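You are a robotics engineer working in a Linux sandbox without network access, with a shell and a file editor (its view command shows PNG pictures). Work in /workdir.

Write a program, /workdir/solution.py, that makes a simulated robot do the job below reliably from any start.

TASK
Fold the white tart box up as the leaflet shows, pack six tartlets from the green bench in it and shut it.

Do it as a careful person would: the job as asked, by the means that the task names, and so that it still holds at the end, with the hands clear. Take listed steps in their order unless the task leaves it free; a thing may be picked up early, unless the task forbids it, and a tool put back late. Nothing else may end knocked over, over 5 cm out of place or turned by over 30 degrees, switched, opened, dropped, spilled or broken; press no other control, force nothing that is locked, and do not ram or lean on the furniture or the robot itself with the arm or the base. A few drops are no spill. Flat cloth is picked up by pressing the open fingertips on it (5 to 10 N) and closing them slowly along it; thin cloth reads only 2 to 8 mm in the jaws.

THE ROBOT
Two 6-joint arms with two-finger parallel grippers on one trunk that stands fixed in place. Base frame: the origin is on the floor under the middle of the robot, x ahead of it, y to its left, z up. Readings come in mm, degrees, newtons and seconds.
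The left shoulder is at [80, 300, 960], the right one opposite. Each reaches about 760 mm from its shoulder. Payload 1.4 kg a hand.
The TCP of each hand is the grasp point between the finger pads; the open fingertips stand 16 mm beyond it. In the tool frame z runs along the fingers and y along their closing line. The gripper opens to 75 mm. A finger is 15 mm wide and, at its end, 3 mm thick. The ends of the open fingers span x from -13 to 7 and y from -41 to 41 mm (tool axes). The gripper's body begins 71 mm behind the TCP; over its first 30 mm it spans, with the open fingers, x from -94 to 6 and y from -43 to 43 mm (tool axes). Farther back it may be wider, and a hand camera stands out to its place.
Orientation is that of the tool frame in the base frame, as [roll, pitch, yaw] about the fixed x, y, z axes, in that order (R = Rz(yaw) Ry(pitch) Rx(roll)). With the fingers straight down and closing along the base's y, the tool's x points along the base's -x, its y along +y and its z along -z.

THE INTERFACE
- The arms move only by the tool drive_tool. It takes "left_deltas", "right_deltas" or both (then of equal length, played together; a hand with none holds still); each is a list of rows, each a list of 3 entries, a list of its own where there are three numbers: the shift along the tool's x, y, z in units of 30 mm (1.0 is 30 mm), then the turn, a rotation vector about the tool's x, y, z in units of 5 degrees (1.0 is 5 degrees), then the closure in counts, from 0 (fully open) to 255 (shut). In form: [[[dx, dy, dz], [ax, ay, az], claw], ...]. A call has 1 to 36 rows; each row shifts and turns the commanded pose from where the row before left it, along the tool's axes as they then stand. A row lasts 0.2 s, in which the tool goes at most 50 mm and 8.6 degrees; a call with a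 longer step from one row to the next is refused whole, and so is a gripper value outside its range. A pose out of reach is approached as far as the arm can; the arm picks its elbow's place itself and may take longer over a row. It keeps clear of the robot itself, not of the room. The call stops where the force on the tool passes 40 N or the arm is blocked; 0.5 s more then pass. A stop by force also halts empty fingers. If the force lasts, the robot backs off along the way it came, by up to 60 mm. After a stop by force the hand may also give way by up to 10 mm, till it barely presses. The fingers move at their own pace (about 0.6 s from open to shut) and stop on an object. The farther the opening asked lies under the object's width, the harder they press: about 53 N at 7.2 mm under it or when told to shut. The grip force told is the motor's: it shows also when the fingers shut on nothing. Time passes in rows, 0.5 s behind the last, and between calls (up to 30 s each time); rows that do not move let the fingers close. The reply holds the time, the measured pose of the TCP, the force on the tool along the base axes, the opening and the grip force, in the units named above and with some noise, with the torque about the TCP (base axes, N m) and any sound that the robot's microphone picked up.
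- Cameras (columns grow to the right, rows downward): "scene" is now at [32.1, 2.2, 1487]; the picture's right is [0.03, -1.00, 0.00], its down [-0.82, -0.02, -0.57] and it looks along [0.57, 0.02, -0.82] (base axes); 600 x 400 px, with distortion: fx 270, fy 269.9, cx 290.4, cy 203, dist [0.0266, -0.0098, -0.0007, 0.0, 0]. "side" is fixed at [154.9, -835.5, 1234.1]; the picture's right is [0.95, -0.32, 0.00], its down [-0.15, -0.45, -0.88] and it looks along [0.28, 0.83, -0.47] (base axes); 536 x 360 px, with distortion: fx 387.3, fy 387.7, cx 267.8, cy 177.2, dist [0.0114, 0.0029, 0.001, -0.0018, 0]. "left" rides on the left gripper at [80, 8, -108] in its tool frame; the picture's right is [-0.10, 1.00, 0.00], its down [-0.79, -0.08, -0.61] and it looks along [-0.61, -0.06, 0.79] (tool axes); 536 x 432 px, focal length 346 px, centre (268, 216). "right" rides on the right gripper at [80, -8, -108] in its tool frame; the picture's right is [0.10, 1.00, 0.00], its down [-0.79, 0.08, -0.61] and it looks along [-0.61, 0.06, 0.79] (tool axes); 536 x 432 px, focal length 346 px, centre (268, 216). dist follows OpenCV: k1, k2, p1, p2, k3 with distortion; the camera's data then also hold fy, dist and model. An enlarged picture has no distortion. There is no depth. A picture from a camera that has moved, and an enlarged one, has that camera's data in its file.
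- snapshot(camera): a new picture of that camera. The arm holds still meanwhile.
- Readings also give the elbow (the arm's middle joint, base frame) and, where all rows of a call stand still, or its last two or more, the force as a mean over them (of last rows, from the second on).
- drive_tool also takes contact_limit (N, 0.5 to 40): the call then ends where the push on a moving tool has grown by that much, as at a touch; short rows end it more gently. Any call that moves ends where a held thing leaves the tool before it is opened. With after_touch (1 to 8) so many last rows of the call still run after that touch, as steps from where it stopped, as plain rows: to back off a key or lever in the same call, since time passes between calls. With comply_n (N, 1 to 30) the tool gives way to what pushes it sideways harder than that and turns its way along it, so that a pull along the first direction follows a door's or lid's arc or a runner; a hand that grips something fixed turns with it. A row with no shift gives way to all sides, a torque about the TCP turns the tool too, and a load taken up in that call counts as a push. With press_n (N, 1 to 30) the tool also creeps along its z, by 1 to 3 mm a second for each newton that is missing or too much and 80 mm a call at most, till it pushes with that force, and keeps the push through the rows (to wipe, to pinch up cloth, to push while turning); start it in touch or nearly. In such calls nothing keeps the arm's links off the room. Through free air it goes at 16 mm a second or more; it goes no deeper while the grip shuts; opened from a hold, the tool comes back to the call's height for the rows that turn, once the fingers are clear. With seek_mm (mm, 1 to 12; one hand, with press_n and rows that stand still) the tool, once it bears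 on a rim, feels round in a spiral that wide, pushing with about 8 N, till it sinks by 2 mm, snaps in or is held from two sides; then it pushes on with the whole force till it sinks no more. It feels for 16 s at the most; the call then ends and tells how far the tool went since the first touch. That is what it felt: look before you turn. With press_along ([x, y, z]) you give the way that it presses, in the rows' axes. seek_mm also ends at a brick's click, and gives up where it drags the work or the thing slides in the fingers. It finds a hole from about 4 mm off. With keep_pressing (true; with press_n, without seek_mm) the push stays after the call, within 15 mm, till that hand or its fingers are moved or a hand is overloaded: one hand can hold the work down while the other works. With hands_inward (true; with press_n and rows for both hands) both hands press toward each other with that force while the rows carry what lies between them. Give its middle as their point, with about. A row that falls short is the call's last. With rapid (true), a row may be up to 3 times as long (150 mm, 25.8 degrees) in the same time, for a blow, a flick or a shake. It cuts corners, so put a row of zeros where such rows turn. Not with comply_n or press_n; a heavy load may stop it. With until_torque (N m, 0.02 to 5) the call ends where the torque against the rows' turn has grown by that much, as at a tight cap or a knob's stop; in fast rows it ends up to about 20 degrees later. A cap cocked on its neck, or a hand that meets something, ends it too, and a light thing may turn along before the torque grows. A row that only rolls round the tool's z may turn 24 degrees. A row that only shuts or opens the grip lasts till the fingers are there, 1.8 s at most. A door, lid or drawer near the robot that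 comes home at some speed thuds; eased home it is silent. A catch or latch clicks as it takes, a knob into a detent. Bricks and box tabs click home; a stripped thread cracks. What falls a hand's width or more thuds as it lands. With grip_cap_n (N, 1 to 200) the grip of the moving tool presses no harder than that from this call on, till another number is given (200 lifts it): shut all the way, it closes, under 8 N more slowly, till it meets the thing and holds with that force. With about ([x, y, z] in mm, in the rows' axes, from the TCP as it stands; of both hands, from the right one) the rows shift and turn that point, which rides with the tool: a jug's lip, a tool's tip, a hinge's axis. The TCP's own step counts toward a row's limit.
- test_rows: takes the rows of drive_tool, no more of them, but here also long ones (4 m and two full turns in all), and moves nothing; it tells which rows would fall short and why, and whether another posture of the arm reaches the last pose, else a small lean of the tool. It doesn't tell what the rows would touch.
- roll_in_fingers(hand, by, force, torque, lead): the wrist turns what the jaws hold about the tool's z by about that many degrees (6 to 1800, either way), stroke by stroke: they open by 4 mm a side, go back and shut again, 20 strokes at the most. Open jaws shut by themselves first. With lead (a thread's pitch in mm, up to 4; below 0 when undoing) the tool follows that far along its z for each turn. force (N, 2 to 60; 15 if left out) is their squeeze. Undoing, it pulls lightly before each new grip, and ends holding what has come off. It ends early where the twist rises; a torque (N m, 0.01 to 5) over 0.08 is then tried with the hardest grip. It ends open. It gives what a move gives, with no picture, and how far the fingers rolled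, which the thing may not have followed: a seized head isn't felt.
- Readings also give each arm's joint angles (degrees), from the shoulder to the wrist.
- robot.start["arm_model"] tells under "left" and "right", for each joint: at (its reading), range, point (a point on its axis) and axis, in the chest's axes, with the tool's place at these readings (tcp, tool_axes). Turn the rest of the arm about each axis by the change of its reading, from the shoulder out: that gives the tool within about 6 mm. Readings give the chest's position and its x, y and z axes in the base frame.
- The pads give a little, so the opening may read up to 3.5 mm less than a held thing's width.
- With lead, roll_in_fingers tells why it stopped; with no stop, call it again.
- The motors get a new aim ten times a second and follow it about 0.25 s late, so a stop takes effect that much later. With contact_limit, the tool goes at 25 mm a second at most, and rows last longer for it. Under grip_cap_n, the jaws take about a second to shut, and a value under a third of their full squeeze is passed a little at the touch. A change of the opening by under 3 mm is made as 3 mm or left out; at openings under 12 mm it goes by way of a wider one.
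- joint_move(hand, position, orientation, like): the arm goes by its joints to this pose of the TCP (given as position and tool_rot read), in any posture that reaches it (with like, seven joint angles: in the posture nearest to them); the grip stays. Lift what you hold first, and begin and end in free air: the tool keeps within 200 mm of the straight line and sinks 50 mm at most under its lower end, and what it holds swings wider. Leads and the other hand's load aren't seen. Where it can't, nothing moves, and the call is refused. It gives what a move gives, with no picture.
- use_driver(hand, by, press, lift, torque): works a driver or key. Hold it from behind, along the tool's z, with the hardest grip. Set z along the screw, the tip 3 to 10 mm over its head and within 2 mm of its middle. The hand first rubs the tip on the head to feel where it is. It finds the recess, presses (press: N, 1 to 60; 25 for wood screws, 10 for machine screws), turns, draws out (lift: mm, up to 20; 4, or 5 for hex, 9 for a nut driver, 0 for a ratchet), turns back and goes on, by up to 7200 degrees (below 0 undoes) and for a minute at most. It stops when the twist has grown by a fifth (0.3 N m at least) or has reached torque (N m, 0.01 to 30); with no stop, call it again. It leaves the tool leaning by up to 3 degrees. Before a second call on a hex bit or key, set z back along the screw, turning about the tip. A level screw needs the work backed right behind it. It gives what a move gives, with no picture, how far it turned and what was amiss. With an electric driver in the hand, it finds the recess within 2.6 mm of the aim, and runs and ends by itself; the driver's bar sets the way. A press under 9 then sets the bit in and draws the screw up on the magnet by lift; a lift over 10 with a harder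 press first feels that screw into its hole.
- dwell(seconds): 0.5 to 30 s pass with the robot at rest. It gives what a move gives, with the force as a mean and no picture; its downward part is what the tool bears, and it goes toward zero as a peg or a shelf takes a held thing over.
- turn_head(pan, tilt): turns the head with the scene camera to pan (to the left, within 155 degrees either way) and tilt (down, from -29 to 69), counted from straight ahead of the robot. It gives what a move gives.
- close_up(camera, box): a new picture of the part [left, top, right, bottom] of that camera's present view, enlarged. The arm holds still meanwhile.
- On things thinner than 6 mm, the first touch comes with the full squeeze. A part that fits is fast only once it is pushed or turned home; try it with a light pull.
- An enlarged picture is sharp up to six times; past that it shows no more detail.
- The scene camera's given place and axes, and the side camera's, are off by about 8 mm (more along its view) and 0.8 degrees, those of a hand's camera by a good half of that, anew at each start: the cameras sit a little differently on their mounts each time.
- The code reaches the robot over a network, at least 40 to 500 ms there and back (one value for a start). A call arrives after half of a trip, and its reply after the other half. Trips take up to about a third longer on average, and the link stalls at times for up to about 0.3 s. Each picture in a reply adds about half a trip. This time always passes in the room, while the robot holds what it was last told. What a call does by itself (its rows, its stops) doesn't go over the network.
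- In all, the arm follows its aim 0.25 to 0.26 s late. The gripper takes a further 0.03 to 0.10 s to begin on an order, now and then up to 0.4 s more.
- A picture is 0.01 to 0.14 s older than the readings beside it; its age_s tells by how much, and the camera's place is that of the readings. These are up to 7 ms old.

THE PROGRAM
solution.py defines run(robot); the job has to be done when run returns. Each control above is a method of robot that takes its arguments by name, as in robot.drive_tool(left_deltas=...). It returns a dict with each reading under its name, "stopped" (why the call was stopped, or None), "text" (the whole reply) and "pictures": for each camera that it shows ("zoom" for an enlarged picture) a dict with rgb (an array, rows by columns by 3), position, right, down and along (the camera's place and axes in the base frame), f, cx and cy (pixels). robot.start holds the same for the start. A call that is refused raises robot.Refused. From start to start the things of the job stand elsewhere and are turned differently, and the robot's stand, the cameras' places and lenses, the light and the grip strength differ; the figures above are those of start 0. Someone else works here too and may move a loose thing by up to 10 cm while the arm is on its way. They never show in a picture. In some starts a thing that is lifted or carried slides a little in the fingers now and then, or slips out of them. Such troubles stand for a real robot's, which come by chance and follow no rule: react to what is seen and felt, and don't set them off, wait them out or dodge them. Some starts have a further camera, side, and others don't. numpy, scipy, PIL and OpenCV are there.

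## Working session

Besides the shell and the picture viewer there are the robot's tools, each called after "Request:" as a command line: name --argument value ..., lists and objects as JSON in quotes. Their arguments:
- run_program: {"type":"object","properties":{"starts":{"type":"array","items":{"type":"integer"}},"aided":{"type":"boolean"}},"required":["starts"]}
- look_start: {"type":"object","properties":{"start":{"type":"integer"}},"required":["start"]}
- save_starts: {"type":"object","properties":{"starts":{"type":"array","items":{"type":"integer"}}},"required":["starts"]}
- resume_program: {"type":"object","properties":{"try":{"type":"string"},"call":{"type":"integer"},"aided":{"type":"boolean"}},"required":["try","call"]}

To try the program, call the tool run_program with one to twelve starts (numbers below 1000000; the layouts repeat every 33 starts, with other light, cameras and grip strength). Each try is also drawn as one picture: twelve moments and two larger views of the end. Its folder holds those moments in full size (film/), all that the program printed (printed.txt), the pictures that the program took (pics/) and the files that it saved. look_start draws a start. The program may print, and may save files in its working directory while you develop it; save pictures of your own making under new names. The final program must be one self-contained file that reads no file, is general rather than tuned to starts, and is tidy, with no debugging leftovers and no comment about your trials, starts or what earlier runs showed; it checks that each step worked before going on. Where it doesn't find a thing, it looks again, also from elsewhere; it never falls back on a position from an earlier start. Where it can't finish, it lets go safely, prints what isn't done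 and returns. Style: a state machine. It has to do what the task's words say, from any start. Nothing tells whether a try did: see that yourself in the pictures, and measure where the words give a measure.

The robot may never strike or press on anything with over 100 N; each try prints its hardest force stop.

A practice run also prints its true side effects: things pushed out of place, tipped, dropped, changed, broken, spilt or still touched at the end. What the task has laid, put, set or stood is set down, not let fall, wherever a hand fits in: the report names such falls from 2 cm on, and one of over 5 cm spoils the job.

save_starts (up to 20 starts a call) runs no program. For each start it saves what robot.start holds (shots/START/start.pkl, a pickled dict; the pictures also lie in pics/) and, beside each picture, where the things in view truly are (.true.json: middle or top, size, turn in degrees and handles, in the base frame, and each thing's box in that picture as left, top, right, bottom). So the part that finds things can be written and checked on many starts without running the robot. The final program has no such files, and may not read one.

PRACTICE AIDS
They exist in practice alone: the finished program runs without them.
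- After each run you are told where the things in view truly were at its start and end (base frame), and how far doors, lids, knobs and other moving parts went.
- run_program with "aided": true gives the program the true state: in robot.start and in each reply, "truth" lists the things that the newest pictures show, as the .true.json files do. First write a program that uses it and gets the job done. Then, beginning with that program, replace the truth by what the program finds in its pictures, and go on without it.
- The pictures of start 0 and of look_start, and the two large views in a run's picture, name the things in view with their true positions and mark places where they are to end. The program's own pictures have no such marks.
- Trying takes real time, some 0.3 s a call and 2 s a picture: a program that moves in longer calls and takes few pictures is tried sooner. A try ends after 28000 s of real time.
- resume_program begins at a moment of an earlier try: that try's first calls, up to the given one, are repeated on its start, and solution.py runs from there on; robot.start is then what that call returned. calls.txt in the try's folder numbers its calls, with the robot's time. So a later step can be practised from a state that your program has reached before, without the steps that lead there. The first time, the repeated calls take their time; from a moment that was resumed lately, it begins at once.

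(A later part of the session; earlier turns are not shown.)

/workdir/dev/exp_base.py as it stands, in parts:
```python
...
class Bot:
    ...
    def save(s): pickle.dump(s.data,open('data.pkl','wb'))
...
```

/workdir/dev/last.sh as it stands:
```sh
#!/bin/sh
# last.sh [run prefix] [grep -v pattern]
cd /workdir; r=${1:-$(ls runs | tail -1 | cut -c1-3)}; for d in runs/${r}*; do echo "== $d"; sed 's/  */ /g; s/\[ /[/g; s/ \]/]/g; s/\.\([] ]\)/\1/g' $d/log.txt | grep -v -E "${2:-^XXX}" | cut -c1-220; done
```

View /workdir/m.png

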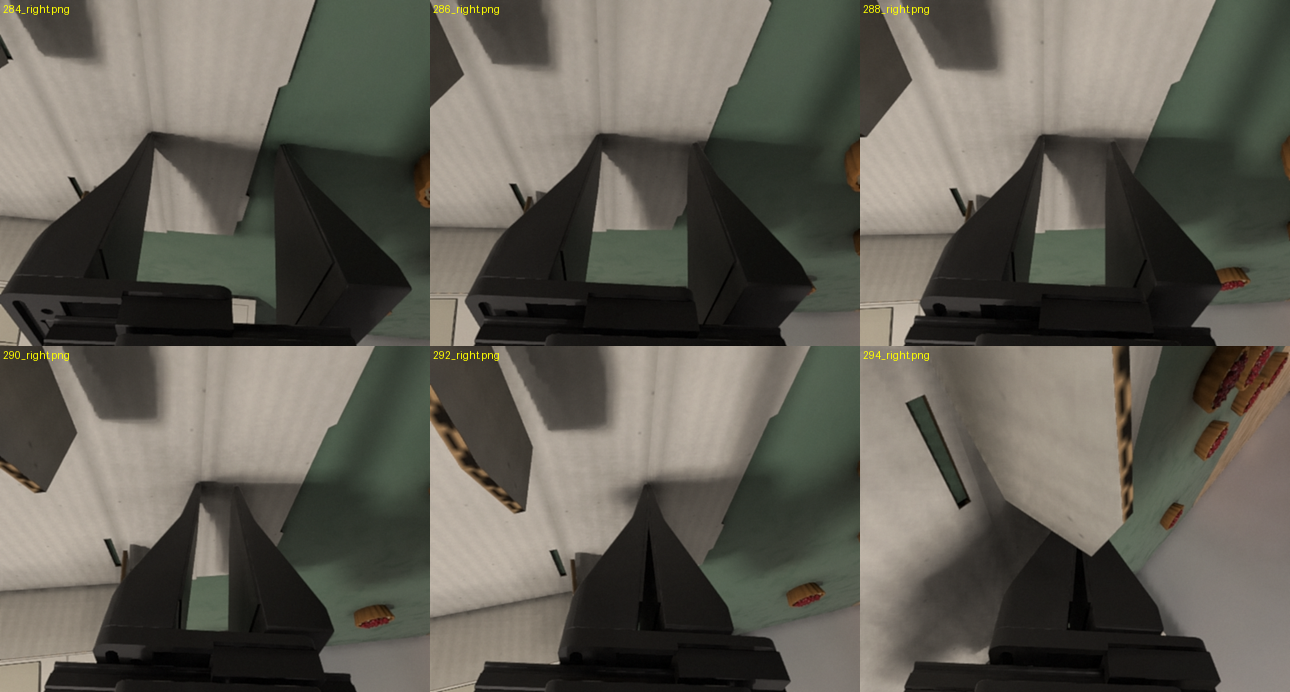

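Request:
resume_program --try "090_start1" --call 243 --aided true

```text
start 1: the program ran to its end; ended at 505 s after 11 calls; force stops 0; side effects: tart box inner is still touched; picture: runs/093_start1/film.png
truly, at the start (base frame, mm): white tart box middle [448.0, -202.0, 751.0], turned 150.0 degrees; tartlet middle [623.0, 151.0, 760.0], turned 139.0 degrees; white tart box inside top [447.0, -204.0, 753.0], turned 150.0 degrees; tartlet middle [371.0, 73.0, 760.0], turned -89.0 degrees; tartlet middle [561.0, 40.0, 760.0], turned 91.0 degrees; tartlet middle [385.0, 154.0, 760.0], turned -71.0 degrees; tartlet middle [484.0, 44.0, 760.0], turned -24.0 degrees; tartlet middle [474.0, 154.0, 760.0], turned 26.0 degrees; white tart box right side middle [336.0, -138.0, 751.0], turned to 0.0 degrees (shut 90.0, open 0.0); white tart box right back ear middle [285.0, -228.0, 751.0], turned to 0.0 degrees (shut 90.0, open 0.0); white tart box right front ear middle [388.0, -47.0, 751.0], turned to -0.0 degrees (shut 90.0, open 0.0); white tart box back wall middle [396.0, -292.0, 751.0], turned to -0.0 degrees (shut 90.0, open 0.0); white tart box right lid wing middle [243.0, -322.0, 751.0], turned to 0.0 degrees (shut 90.0, open 0.0); white tart box front wall middle [499.0, -112.0, 751.0], turned to -0.0 degrees (shut 90.0, open 0.0); white tart box wall top middle [513.0, -88.0, 751.0], turned to -0.0 degrees (shut 90.0, open 0.0); white tart box inner wall middle [526.0, -64.0, 751.0], turned to -0.0 degrees (shut 90.0, open 0.0)
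truly, at the end (base frame, mm): white tart box middle [375.0, -208.0, 752.0], turned 179.0 degrees; tartlet middle [454.0, 238.0, 760.0], turned 90.0 degrees; white tart box inside top [375.0, -210.0, 753.0], turned 179.0 degrees; tartlet middle [451.0, 317.0, 760.0], turned 123.0 degrees; tartlet middle [371.0, 73.0, 760.0], turned -89.0 degrees; tartlet middle [385.0, 154.0, 760.0], turned -71.0 degrees; tartlet middle [474.0, 154.0, 760.0], turned 26.0 degrees; tartlet middle [623.0, 151.0, 760.0], turned 139.0 degrees; white tart box inner wall middle [377.0, -60.0, 773.0], turned to 50.2 degrees (shut 90.0, open 0.0); white tart box wall top middle [377.0, -77.0, 752.0], turned to 6.9 degrees (shut 90.0, open 0.0); white tart box front wall middle [376.0, -104.0, 751.0], turned to -0.1 degrees (shut 90.0, open 0.0); white tart box right front ear middle [296.0, -129.0, 781.0], turned to 84.3 degrees (shut 90.0, open 0.0); white tart box left front ear middle [453.0, -130.0, 778.0], turned to 83.2 degrees (shut 90.0, open 0.0); white tart box right side middle [267.0, -207.0, 776.0], turned to 79.8 degrees (shut 90.0, open 0.0); white tart box left side middle [481.0, -209.0, 776.0], turned to 86.7 degrees (shut 90.0, open 0.0); white tart box back wall middle [374.0, -312.0, 752.0], turned to -0.0 degrees (shut 90.0, open 0.0)
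truly, parts that move: white tart box right side turns from 90 (shut) to 0 (open) degrees: 0 at the start, 0 to 134.1 on the way, 79.8 at the end; white tart box right back ear turns from 90 (shut) to 0 (open) degrees: 0 at the start, -0.1 to 0 on the way, -0.1 at the end; white tart box right front ear turns from 90 (shut) to 0 (open) degrees: -0 at the start, -0.2 to 150 on the way, 84.3 at the end; white tart box back wall turns from 90 (shut) to 0 (open) degrees: -0 at the start, -0.6 to 0.3 on the way, -0 at the end; white tart box right lid wing turns from 90 (shut) to 0 (open) degrees: 0 at the start, 0 to 0 on the way, -0 at the end; white tart box front wall turns from 90 (shut) to 0 (open) degrees: -0 at the start, -1.3 to 0.7 on the way, -0.1 at the end; white tart box wall top turns from 90 (shut) to 0 (open) degrees: -0 at the start, -0.2 to 10.7 on the way, 6.9 at the end; white tart box inner wall turns from 90 (shut) to 0 (open) degrees: -0 at the start, -0 to 50.2 on the way, 50.2 at the end
```

```bash
cd /workdir; dev/last.sh; python3 - <<'E'
import glob
from PIL import Image
fs=sorted(glob.glob(sorted(glob.glob('runs/*'))[-1]+'/pics/*right.png'))[-6:]
M=Image.new('RGB',(1200,520))
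for i,f in enumerate(fs): M.paste(Image.open(f).crop((150,100,400,262)).resize((400,260),Image.LANCZOS),(i%3*400,i//3*260))
M.save('m.png')
E
```

```text
== runs/093_start1
 > start r tips [2 -185 -2] [1 -133 -0] err [2 -5 2] F [2 3 26] w 52.0 g 12 box[375 -208] y179 t0 fw=-0 wt=0 iw=0
 > t r tips [2 -183 3] [2 -131 0] err [3 -3 1] F [-3 -5 18] w 51.6 g 10 box[375 -208] y179 t0 fw=-0 wt=3 iw=4
 > t r tips [3 -181 6] [3 -130 -0] err [4 -2 0] F [-3 -5 17] w 51.6 g 10 box[375 -208] y179 t0 fw=-0 wt=5 iw=6
 > t r tips [3 -180 9] [3 -129 -1] err [4 -1 -0] F [-3 -5 18] w 51.6 g 10 box[375 -208] y179 t0 fw=-0 wt=7 iw=8
 > t r tips [4 -177 15] [4 -130 -1] err [4 -1 -0] F [-3 -3 19] w 49.6 g 14 box[375 -208] y179 t0 fw=-0 wt=11 iw=13
 > t r tips [1 -160 37] [1 -136 2] err [2 -4 -0] F [-1 -2 15] w 42.2 g 12 box[375 -208] y179 t0 fw=-0 wt=7 iw=50
```

View /workdir/m.png

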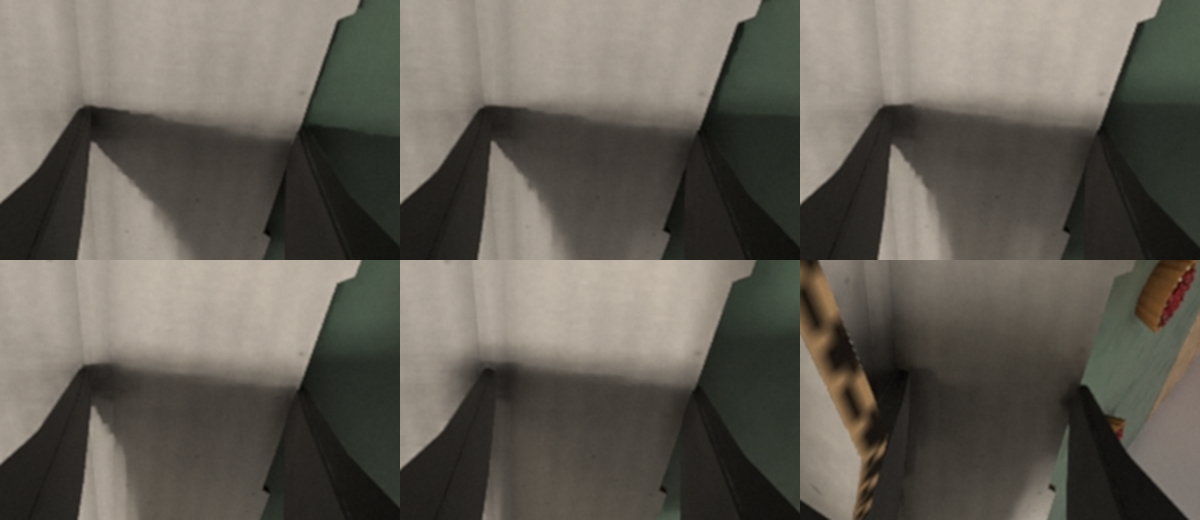

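```bash
cd /workdir; ls; wc -l src/*; cat dev/mk.sh; cat dev/x.py | head -50
```

```text
__pycache__
dev
m.png
m2.png
pics
runs
shots
solution.py
src
src_hold
src_old
start0
  161 src/a_geom.py
  104 src/b_box.py
  205 src/c_eyes.py
  317 src/d_rig.py
  301 src/e_sight.py
  130 src/f_hands.py
  378 src/g_fold.py
  174 src/h_pack.py
   69 src/i_shut.py
   89 src/j_job.py
 1928 total
#!/bin/sh
# usage: mk.sh [run_start call]  -> builds solution.py from src + lab + x.py
cd /workdir; python3 - "$@" <<'PY'
import sys,pickle,glob
src=''.join(open(f).read() for f in sorted(glob.glob('src/[a-y]_*.py')))+open('dev/lab.py').read()
if len(sys.argv)>2:
    d=glob.glob(f'runs/{sys.argv[1]}*')[0];m=pickle.load(open(d+'/marks.pkl','rb'))[int(sys.argv[2])];src+=f'\nRESUME={m!r}\n';print(d[5:],m[0])
src+=open('dev/x.py').read();open('solution.py','w').write(src);compile(src,'solution.py','exec')
PY
class X(Lab,Job):
    def main(s):
        s.watch=('inner wall','wall top','front wall');arm=s.right;s.take(s.robot.start);s.show(arm,'start')
        crease=s.before.crease('wall top');held=arm.opening;width=64;inner=-2+(width-held)/2;level=-np.degrees(CARD/width)-.9
        path=[(shift(z=-3) @ crease @ astride(k, inner, held, 0,15,1), 0, -np.interp(k, [20, 45], (21,14)) * UP) for k in np.r_[np.arange(level + 4, 55, 4), 55]]
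        s.robot.snapshot(camera='right')
        try:
            for part in path[:2],path[2:3],path[3:4],path[4:6],path[6:]:
                s.move(arm,part,rest=0,twist=9,grip_cap_n=15,yielding=True);s.show(arm,'t');s.robot.snapshot(camera='right')
        except Setback: log(s.reading['text'][:300]);s.robot.snapshot(camera='right')
```

```bash
cd /workdir; cat src/a_geom.py src/b_box.py
```

```text
import re
from collections import namedtuple
from contextlib import suppress
from functools import partial

import cv2
import numpy as np
from scipy.ndimage import maximum_filter1d, median_filter, minimum_filter1d
from scipy.optimize import least_squares
from scipy.spatial import cKDTree
from scipy.spatial.distance import cdist
from scipy.spatial.transform import Rotation

# ------------------------------------------------------------------ poses (mm, degrees)

UP = np.array([0., 0., 1.])


def unit(v):
    v = np.asarray(v, float)
    return v / np.sqrt(v @ v)


def cross(a, b):
    return np.array([a[1] * b[2] - a[2] * b[1], a[2] * b[0] - a[0] * b[2], a[0] * b[1] - a[1] * b[0]])


def cos(deg):
    return np.cos(np.radians(deg))


def sin(deg):
    return np.sin(np.radians(deg))


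def bearing(v):
    return np.degrees(np.arctan2(v[1], v[0]))


def heading(deg):
    return np.array([cos(deg), sin(deg), 0.])


def wrap(deg):
    return (deg + 180) % 360 - 180


def from_rotvec(v):
    return cv2.Rodrigues(np.radians(np.array(v, float)))[0]


def rotvec(R):
    return np.degrees(Rotation.from_matrix(R).as_rotvec())


def turn(axis, deg):
    return from_rotvec(unit(axis) * deg)


def frame(z, x):
    z = unit(z)
    x = unit(np.asarray(x, float) - z * (z @ np.asarray(x, float)))
    return np.array([x, cross(z, x), z]).T


def pose(point, R):
    T = np.eye(4)
    T[:3, :3] = R
    T[:3, 3] = point
    return T


def shift(x=0., y=0., z=0.):
    return pose([x, y, z], np.eye(3))


def spin(axis, deg):
    return pose([0, 0, 0], turn(axis, deg))


def invert(T):
    return pose(-T[:3, :3].T @ T[:3, 3], T[:3, :3].T)


def apply(T, points):
    return np.asarray(points, float) @ T[:3, :3].T + T[:3, 3]


def apart(A, B):
    """Distance and angle between two poses."""
    return np.linalg.norm(B[:3, 3] - A[:3, 3]), np.degrees(np.arccos(np.clip((np.sum(A[:3, :3] * B[:3, :3]) - 1) / 2, -1, 1)))


def blend(A, B, t):
    return pose(A[:3, 3] + t * (B[:3, 3] - A[:3, 3]), A[:3, :3] @ from_rotvec(t * rotvec(A[:3, :3].T @ B[:3, :3])))


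# ------------------------------------------------------------------ the arms as their motors read them

SIGN = {'left': 1, 'right': -1}
LOWER = np.array([-148., -88, 25, -88, 2, -118])
UPPER = np.array([173., 118, 175, 88, 178, 118])
WRIST = np.array([-44., 0., -166.3])
UPPER_ARM, FOREARM, FOREARM_KINK, WRIST_LINK = 264., 252.2, 13.75, 74.
TIP = 16.


def arm_base(hand):
    return np.array([60., 300. * SIGN[hand], 960.])


def wrist_axes(sign, out, pitch, yaw):
    along = sin(pitch) * out + cos(pitch) * UP
    normal = sin(pitch) * UP - cos(pitch) * out
    return along, normal, turn(sign * normal, yaw - 90) @ frame(along, -normal)


def linkage(hand, q):
    """The tool's pose, and a point on each joint's axis with that axis."""
    sign = SIGN[hand]
    out = heading(-sign * q[0])
    side = cross(UP, out)
    along, normal, R = wrist_axes(sign, out, q[1] + q[2] + q[3], q[4])
    R = R @ turn(UP, -sign * q[5])
    base = arm_base(hand)
    shoulder = base + 20 * out
    elbow = shoulder + UPPER_ARM * (sin(q[1]) * out + cos(q[1]) * UP)
    slope = q[1] + q[2] - FOREARM_KINK
    wrist = elbow + FOREARM * (sin(slope) * out + cos(slope) * UP)
    centre = wrist + WRIST_LINK * along
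    return (pose(centre - R @ WRIST, R), np.array([base, shoulder, elbow, wrist, centre, centre]),
            np.array([-sign * UP, side, side, side, sign * normal, -sign * R[:, 2]]))


def forward(hand, q):
    return linkage(hand, q)[0]


def inverse(hand, T):
    """Joint angles for a pose; out of reach, the elbow's angle comes out negative."""
    sign, R = SIGN[hand], T[:3, :3]
    centre = apply(T, WRIST) - arm_base(hand)
    azimuth = bearing(centre)
    out = heading(azimuth)
    pitch = bearing([R[2, 2], R[:, 2] @ out]) % 360
    yaw = 90 + sign * np.degrees(np.arcsin(np.clip(R[:, 2] @ cross(UP, out), -1, 1)))
    along, _, unrolled = wrist_axes(sign, out, pitch, yaw)
    roll = -sign * bearing(unrolled.T @ R[:, 0])
    span = centre - 20 * out - WRIST_LINK * along
    length, slope = np.linalg.norm(span), bearing([span[2], span @ out])
    if length > UPPER_ARM + FOREARM:
        return np.array([-sign * azimuth, slope, UPPER_ARM + FOREARM - length, 0, yaw, roll])
    bend = np.degrees(np.arccos(max((length ** 2 - UPPER_ARM ** 2 - FOREARM ** 2) / (2 * UPPER_ARM * FOREARM), -1)))
    lift = slope - bearing([UPPER_ARM + FOREARM * cos(bend), FOREARM * sin(bend)])
    return np.array([-sign * azimuth, lift, bend + FOREARM_KINK, pitch - lift - bend - FOREARM_KINK, yaw, roll])


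def read_pose(reading, hand):
    return pose(reading[hand + '_position'], Rotation.from_euler('xyz', reading[hand + '_tool_rot'], degrees=True).as_matrix())


# ------------------------------------------------------------------ the box

BENCH = 750.
CARD = 2.75


def mirrored(half):
    return half + [(-x, y) for x, y in half[::-1]]


def one_side(tag, s):
    def flip(points):
        return [(s * x, y) for x, y in points]
    return {
        tag + ' side': ('floor', (s * 103.5, 0), (s, 0), flip([(103.5, -76.2), (152.1, -76.2), (152.1, 76), (103.5, 76)])),
        tag + ' front ear': (tag + ' side', (s * 103.5, -76.2), (0, -1),
                             flip([(106.5, -76.2), (106.5, -134.7), (140.3, -134.7), (150.2, -114.6), (150.2, -76.2)])),
        tag + ' back ear': (tag + ' side', (s * 103.5, 76), (0, 1),
                            flip([(106.5, 76), (150.2, 76), (150.2, 111.8), (140.2, 131.9), (106.5, 131.9)])),
        tag + ' wing': ('lid', (s * 100, 200), (s, 0),
                        flip([(100, 134), (104.2, 135), (111.6, 137.5), (122.7, 149), (131.7, 162.8), (139.7, 178.7),
                              (139.7, 252.3), (100, 268)])),
    }


# The flat blank: x toward the robot, y toward the lid, the origin under the middle of the floor.
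# name: (the panel it hangs on, a point of the crease, the way from the crease into the panel, outline)
PANELS = {
    'floor': (None, (0, 0), (1, 0), mirrored([(103.5, -79), (103.5, 79)])),
    'front wall': ('floor', (0, -79), (0, -1), mirrored([(105, -128.6), (105, -79)])),
    'wall top': ('front wall', (0, -128.6), (0, -1), mirrored([(101, -134.6), (101, -128.6)])),
    'inner wall': ('wall top', (0, -134.6), (0, -1),
                   mirrored([(39.5, -180.7), (41.5, -183.7), (72, -183.7), (73.5, -180.7), (97.9, -180.7), (101, -134.6)])),
    'back wall': ('floor', (0, 79), (0, 1), mirrored([(103.5, 79), (103.5, 128.6)])),
    'lid': ('back wall', (0, 128.6), (0, 1), mirrored([(100, 128.6), (100, 275.9)])),
    'flap': ('lid', (0, 275.9), (0, 1), mirrored([(93.8, 275.9), (82.6, 315)])),
    **one_side('near', 1), **one_side('far', -1),
}

# A crease's frame on the flat blank: x points into the panel, y along the crease, z off the inner face.
CREASES = {name: pose([*point, CARD / 2], frame(UP, [*way, 0])) for name, (_, point, way, _) in PANELS.items()}
OUTLINES = {name: np.array([(x, y, CARD / 2) for x, y in panel[3]]) for name, panel in PANELS.items()}
WIDTHS = {name: apply(invert(CREASES[name]), OUTLINES[name])[:, 0].max() for name in PANELS}


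def hanging_on(name):
    """A panel and all that moves with it."""
    return [name] + [other for child, panel in PANELS.items() if panel[0] == name for other in hanging_on(child)]


def scatter(name, spacing=14):
    """Points all over a panel of the flat blank."""
    outline = OUTLINES[name]
    rim = [np.linspace(a, b, int(np.linalg.norm(b - a) / spacing) + 1, endpoint=False)
           for a, b in zip(outline, np.roll(outline, -1, 0))]
    (x0, y0, _), (x1, y1, _) = outline.min(0), outline.max(0)
    inside = [(x, y, CARD / 2) for x in np.arange(x0, x1, spacing) for y in np.arange(y0, y1, spacing)
              if cv2.pointPolygonTest(outline[:, :2].astype(np.float32), (x, y), True) > spacing / 2]
    return np.vstack(rim + inside)


SCATTER = {name: scatter(name) for name in PANELS}


class Box:
    """Where the blank lies and how far each of its creases is folded."""

    def __init__(self, place, angles=None):
        self.place = place
        self.angles = {**dict.fromkeys(PANELS, 0.), **(angles or {})}
        self.motions = {'floor': place}

    def bent(self, angles):
        return Box(self.place, {**self.angles, **angles})

    def moved(self, place):
        return Box(place, self.angles)

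    def crease(self, name):
        return self.panel(PANELS[name][0]) @ CREASES[name]

    def panel(self, name):
        """The motion that takes a panel from the flat blank to where it is."""
        if name not in self.motions:
            self.motions[name] = self.crease(name) @ spin([0, -1, 0], self.angles[name]) @ invert(CREASES[name])
        return self.motions[name]

    def points(self, spared=()):
        return np.vstack([apply(self.panel(name), SCATTER[name]) for name in PANELS if name not in spared])


def lying(x, y, yaw):
    return pose([x, y, BENCH], turn(UP, yaw))


def levelled(place):
    return lying(*place[:2, 3], bearing(place[:, 0]))


def sprung(angle):
    """Where a crease comes to rest that was folded this far."""
    return max(0.6 * (angle - 14), 0)
```

```bash
cd /workdir; cat src/d_rig.py
```

```text
# ------------------------------------------------------------------ moving the arms

OPEN = 75.
STIFFNESS = np.radians([80, 80, 80, 10, 10, 10])
FRICTION = {'left': [.35, .3, .45, 1.25, 1.15, .85], 'right': [.46, .3, .45, 1.35, .98, 1.02]}
LOAD_FRICTION = np.array([0, 3.4, 2.4, 0, 0, 0]) / 1000
SAG = np.array([0, -.09, -.3, .03, -.05, 0])
COMMAND_RANGE = (LOWER + [.4, .4, -5, .4, .4, .4], UPPER - .4)
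# The robot's deck reaches this far (x, y, z); right of NEIGHBOURS (y, z) other things stand on the bench.
DECK = np.array([162., 430., 895.])
NEIGHBOURS = (-610., 870.)
WRIST_BALLS = [(68, 76, 35), (76, 27, 37), (0, 0, 54)]
FOREARM_BALLS = [(70, -45, 32), (85, 0, 28), (120, -45, 40), (170, -50, 60)]
CELL = 4.
PLAN_X, PLAN_Y = np.arange(120, 900, CELL), np.arange(-800, 560, CELL)
FENCE_LEAN = .5


class Setback(Exception):
    """A step did not go as planned."""


def hand_hull(width):
    """Corner points of the hand behind its fingertips; the last eight are the camera's."""
    finger = [(6, 26, -55), (6, 26, -71), (-97, 26, -71), (-97, 8, -58), (-56, 12, -40), (-56, 0, -40)]
    points = [(x, side * (width / 2 + y), z) for side in (1, -1) for x, y, z in finger]
    points += [(x, y, z) for x in (-94, 6) for y in (-43, 43) for z in (-71, -101)]
    points += [(-44 + 31 * cos(a), 31 * sin(a), z) for a in range(0, 360, 45) for z in (-135, -200)]
    points += [(80 + x, y, -108 + z) for x in (-18, 18) for y in (-24, 24) for z in (-18, 18)]
    return np.array(points, float)


def hand_balls(width):
    """Balls (x, y, z, radius) that cover the hand."""
    finger = [(-2, 2, 8, 9), (-6, 3, -10, 13), (-14, 3, -30, 19), (-30, 3, -48, 22), (-59, 0, -73, 33)]
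    body = [(-25, 0, -86, 38), (-67, 0, -88, 43), (-42, 0, -130, 31), (-42, 0, -169, 28), (35, 0, -122, 14), (85, 0, -114, 24)]
    return np.array([(x, side * (width / 2 + y), z, r) for side in (1, -1) for x, y, z, r in finger] + body, float)


def joint_room(q):
    return min((q - LOWER).min(), (UPPER - q).min())


def gap_between(a, b):
    return (cdist(a[:, :3], b[:, :3]) - a[:, 3, None] - b[:, 3]).min()


def best(candidates, score, what):
    """The candidate with the highest score; a score of None rules one out."""
    scored = [(value, i) for i, candidate in enumerate(candidates) if (value := score(candidate)) is not None]
    if not scored:
        raise Setback(f'no pose of the hand will do for {what}')
    return candidates[max(scored)[1]]


def fingertips(point, x, z=(0, 0, -1)):
    """The tool's pose with the middle of its fingertips at this point."""
    return pose(point, frame(z, x)) @ shift(z=-TIP)


class Arm:
    """One arm: where its tool truly is, and the commands that make up for its soft, rubbing joints."""

    def __init__(self, hand, reading):
        self.hand = hand
        self.offsets = np.zeros(6)
        self.mount = np.eye(4)
        self.fence = np.full(len(PLAN_Y), PLAN_X[-1])
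        self.way_down, self.adrift = None, True
        self.width = reading[hand + '_grip_width']
        self.read(reading)
        self.anchor(read_pose(reading, hand))

    def read(self, reading):
        self.joints = inverse(self.hand, read_pose(reading, self.hand))
        self.opening = reading[self.hand + '_grip_width']
        self.force = np.array(reading[self.hand + '_ft_force'])

    def anchor(self, command):
        """Starts afresh from a commanded pose that is known."""
        self.command = command
        self.goal = self.joints.copy()
        self.way = np.clip((inverse(self.hand, command) - self.joints - SAG) / self.band(self.joints), -1, 1)
        self.push, self.trim = np.zeros(3), np.zeros((2, 6))

    def place(self, q):
        return self.mount @ forward(self.hand, q + self.offsets)

    def solve(self, T):
        return inverse(self.hand, invert(self.mount) @ T) - self.offsets

    @property
    def pose(self):
        return self.place(self.joints)

    @property
    def aim(self):
        return self.place(self.goal)

    def band(self, q):
        """How far each joint trails its command."""
        T, points, axes = linkage(self.hand, q)
        lever = apply(T, [-30, 0, -110]) - points
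        return FRICTION[self.hand] + LOAD_FRICTION * np.abs(lever[:, 1] * axes[:, 0] - lever[:, 0] * axes[:, 1])

    def lead(self, T, push):
        """The command under which the tool moves on to T and pushes with this force at its fingertips."""
        q = self.solve(T)
        if joint_room(q) < .5:
            raise Setback('a pose is out of reach')
        self.way = np.clip(self.way + (q - self.goal) / .15, -1, 1)
        self.goal, self.push = q, push
        ahead = (self.band(q) + np.where(self.way > 0, *self.trim)) * self.way
        return forward(self.hand, np.clip(q + SAG + ahead + self.give(q) @ push, *COMMAND_RANGE))

    def give(self, q):
        """How far each joint gives per newton on the fingertips."""
        tool, points, axes = linkage(self.hand, q)
        return np.cross(axes, apply(tool, [0, 0, TIP]) - points) / 1000 / STIFFNESS[:, None]

    def lag(self):
        """The further push that would bring the tool to its aim."""
        return np.linalg.lstsq(self.give(self.goal), self.goal - self.joints, rcond=None)[0]

    def cover(self, q, width):
        """Balls that cover the arm at these joint angles, as the motors reckon it."""
        T, (_, shoulder, elbow, wrist, centre, _), axes = linkage(self.hand, q)
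        hand = hand_balls(width)
        hand[:, :3] = apply(T, hand[:, :3])
        links = [[*(wrist + a * unit(end - wrist) + b * cross(unit(end - wrist), axes[3])), radius]
                 for end, balls in ((centre, WRIST_BALLS), (elbow, FOREARM_BALLS)) for a, b, radius in balls]
        return np.vstack([hand, links, np.c_[np.linspace(elbow, shoulder, 4), np.full(4, 50.)]])

    def balls(self, T, width):
        """Balls that cover the arm where it truly is."""
        balls = self.cover(self.solve(T) + self.offsets, width)
        return np.c_[apply(self.mount, balls[:, :3]), balls[:, 3]]

    def sweep(self, path, width):
        path = [item if isinstance(item, tuple) else (item, width) for item in path]
        return np.vstack([self.cover(self.solve(T), opening) for T, opening in path])

    def room(self, T, width, rival=None, things=None):
        """A rough margin (degrees, or some mm) of a pose to the joints' limits, the robot, the room, the other arm and things."""
        q = self.solve(T)
        room = joint_room(q)
        if room < 0:
            return room
        corners, (tool, (_, shoulder, elbow, *_), _) = hand_hull(width), linkage(self.hand, q)
        (x, y, z), read = apply(T, corners).T, apply(tool, corners)
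        robot = min((np.abs(read) - DECK).max(1).min(), np.hypot(x, y).min() - 90,
                    cdist(read, [shoulder, (shoulder + elbow) / 2, elbow]).min() - 65)
        fence = np.interp(y, PLAN_Y, self.fence) + FENCE_LEAN * (z - BENCH) - x
        aside = np.maximum(y - NEIGHBOURS[0], z - NEIGHBOURS[1])
        room = min(room, robot / 2 + 3, (z.min() - BENCH - CARD) / 2 + 2, fence.min() / 4, aside.min() / 4)
        if rival is not None and room >= 0:
            room = min(room, gap_between(self.cover(q, width), rival) / 3)
        if things is not None and len(things) and room >= 0:
            room = min(room, gap_between(self.balls(T, width), things) / 3)
        return room

    def leeway(self, path, width, rival=None, things=None):
        """The least room along a path of poses, or of (pose, opening) pairs."""
        least = np.inf
        for item in path:
            least = min(least, self.room(*(item if isinstance(item, tuple) else (item, width)), rival, things))
            if least < 0:
                break
        return least


class Rig:
    """The robot's two arms."""

    def __init__(self, robot):
        self.robot = robot
        self.reading = robot.start
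        self.clicks = 0
        self.left, self.right = Arm('left', robot.start), Arm('right', robot.start)

    def partner(self, arm):
        return self.left if arm is self.right else self.right

    def other(self, arm):
        """Balls that cover the other arm."""
        other = self.partner(arm)
        return other.cover(other.goal, other.width)

    def take(self, reading):
        self.reading = reading
        self.clicks += sum(line.count('click') for line in reading['text'].splitlines() if line.startswith('heard'))
        self.left.read(reading)
        self.right.read(reading)

    def send(self, arm, commands, yielding=False, **options):
        """Drives through (commanded pose, opening) pairs. With yielding, card that leaves the fingers is no reason to stop."""
        while commands:
            steps = [(arm.command, 0)]
            for T, width in commands:
                start = steps[-1][0]
                distance, angle = apart(start, T)
                count = int(max(distance / 48, angle / 8.3)) + 1
                steps += [(blend(start, T, (i + 1) / count), width) for i in range(count)]
            rows = []
            for (A, _), (B, width) in zip(steps, steps[1:37]):
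                step = invert(A) @ B
                rows.append([(step[:3, 3] / 30).tolist(), (rotvec(step[:3, :3]) / 5).tolist(),
                             float(np.clip(255 * (1 - width / OPEN), 0, 255))])
            self.take(self.robot.drive_tool(**{arm.hand + '_deltas': rows}, **options))
            arm.command, commands, stopped = steps[len(rows)][0], steps[len(rows) + 1:], self.reading['stopped']
            if stopped and yielding and 'held thing left' in stopped:
                other = self.partner(arm)
                holding = [(other.command, other.width)]
                for each in arm, other:
                    each.command, each.adrift = read_pose(self.reading, each.hand), True
                self.send(other, holding, yielding=True)
                commands = steps[int(re.search(r'\d+', stopped)[0]):]
            elif stopped or 'out of reach' in self.reading['text']:
                for each in self.left, self.right:
                    each.anchor(read_pose(self.reading, each.hand))
                    each.adrift = True
                raise Setback(stopped or 'a row fell short')

    def move(self, arm, path, width=None, push=None, step=25, twist=6, rest=1, **options):
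        """Takes the tool along true poses; an item of the path may also be (pose, opening) or (pose, opening, push)."""
        if width is not None:
            arm.width = width
        last = (arm.aim, arm.width, arm.push)
        points = []
        for item in path if isinstance(path, list) else [path]:
            T, opening, force = (*item, None)[:3] if isinstance(item, tuple) else (item, None, None)
            opening = last[1] if opening is None else opening
            force = np.array(force if force is not None else last[2] if push is None else push, float)
            distance, angle = apart(last[0], T)
            count = int(max(distance / step, angle / twist, np.linalg.norm(force - last[2]) / 3) - 1e-6) + 1
            points += [(blend(last[0], T, t), last[1] + t * (opening - last[1]), last[2] + t * (force - last[2]))
                       for t in np.arange(1, count + 1) / count]
            last = (T, opening, force)
        before = (arm.goal, arm.way, arm.push)
        try:
            commands = [(arm.lead(T, force), opening) for T, opening, force in points]
        except Setback:
            arm.goal, arm.way, arm.push = before
            raise
        arm.width = last[1]
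        self.send(arm, commands + commands[-1:] * rest, **options)

    def track(self, arm, path, most, **options):
        """Follows a path under a load, item by item, pushing as hard as the lag shows to be needed, up to most."""
        for item in path:
            push = arm.push + .8 * arm.lag()
            self.move(arm, [item], push=push * min(1, most / max(np.linalg.norm(push), 1e-6)), **options)

    def jump(self, arm, T):
        """Goes by the joints to a pose in free air, which also makes the commanded pose known again."""
        q = arm.solve(T)
        command = forward(arm.hand, q)
        self.take(self.robot.joint_move(
            hand=arm.hand, position=command[:3, 3].tolist(), like=np.insert(q, 2, 0).tolist(),
            orientation=Rotation.from_matrix(command[:3, :3]).as_euler('xyz', degrees=True).tolist()))
        arm.anchor(command)
        arm.adrift = False

    def settle(self, arm, tries=2):
        """Works off what is left of the joints' lag in free air, and trims their lead for the moves that follow."""
        for _ in range(tries):
            error, band = arm.goal - arm.joints, arm.band(arm.goal)
            self.note(arm, error, band)
            if np.abs(error / [1, 1, 1, 2, 2, 3]).max() < .12:
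                return
            lacking = np.where(np.abs(arm.way) > .9, error * np.sign(arm.way), 0)
            arm.trim += np.where([arm.way > 0, arm.way < 0], lacking, np.minimum(lacking, 0))
            arm.trim = np.clip(arm.trim, -.8 * band, .8 * band)
            arm.way = np.where((lacking <= 0) & (np.abs(error) > .08), np.sign(error), arm.way)
            T = arm.lead(arm.aim, arm.push)
            self.send(arm, [(blend(arm.command, T, .5), arm.width), (T, arm.width), (T, arm.width)])

    def route(self, arm, corners):
        """Poses on the way through these, going evenly by the joints."""
        poses = []
        for A, B in zip(corners, corners[1:]):
            distance, angle = apart(A, B)
            count = int(max(distance / 32, angle / 6.5)) + 1
            poses += [arm.place(q) for q in np.linspace(arm.solve(A), arm.solve(B), count + 1)[1:]]
        return poses

    def detours(self, arm, start, goal):
        """Corners of ways from start to goal: straight, over the top, then ever more roundabout."""
        for here, there in (0, 0), (40, 0), (0, 40), (40, 40), (90, 40), (40, 90), (90, 90), (150, 150):
            yield [shift(z=here) @ start] * (here > 0) + [shift(z=there) @ goal] * (there > 0) + [goal]
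        dice = np.random.default_rng(0)
        for spread in np.linspace(.3, 1.5, 300):
            first, last = (shift(*dice.normal(0, 25 * spread, 2), dice.uniform(0, 90)) @ T @ shift(z=-dice.uniform(0, 50))
                           for T in (start, goal))
            middle = (arm.solve(start) + arm.solve(goal)) / 2 + dice.normal([0, -12, 0, 0, 0, 0], spread * np.array([20, 12, 15, 25, 25, 25]))
            yield [first, arm.place(np.clip(middle, LOWER + 5, UPPER - 5)), last, goal]

    def travel(self, arm, T, width, things):
        """Goes through free air to T, clear of the other arm and of things (balls)."""
        other, start, widest = self.other(arm), arm.aim, max(width, arm.width)
        ends = [(E, arm.room(E, widest, other), gap_between(arm.balls(E, widest), things)) for E in (start, T)]

        def clear(P):
            slack = [(room + apart(P, E)[0] / 20 - 1, gap + apart(P, E)[0] / 8 - 4) for E, room, gap in ends]
            room, gap = np.min(slack + [(4, 10)], axis=0)
            return (joint_room(arm.solve(P)) > .6 and arm.room(P, widest, other) >= room
                    and gap_between(arm.balls(P, widest), things) >= gap)

        for corners in self.detours(arm, start, T):
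            if all(clear(C) for C in corners):
                poses = self.route(arm, [start] + corners)
                if all(clear(P) for P in poses):
                    arm.trim[:] = 0
                    return self.move(arm, poses, width=width, push=(0, 0, 0), step=45, twist=8, rest=0, grip_cap_n=200)
        raise Setback('there is no clear way for the hand')
```

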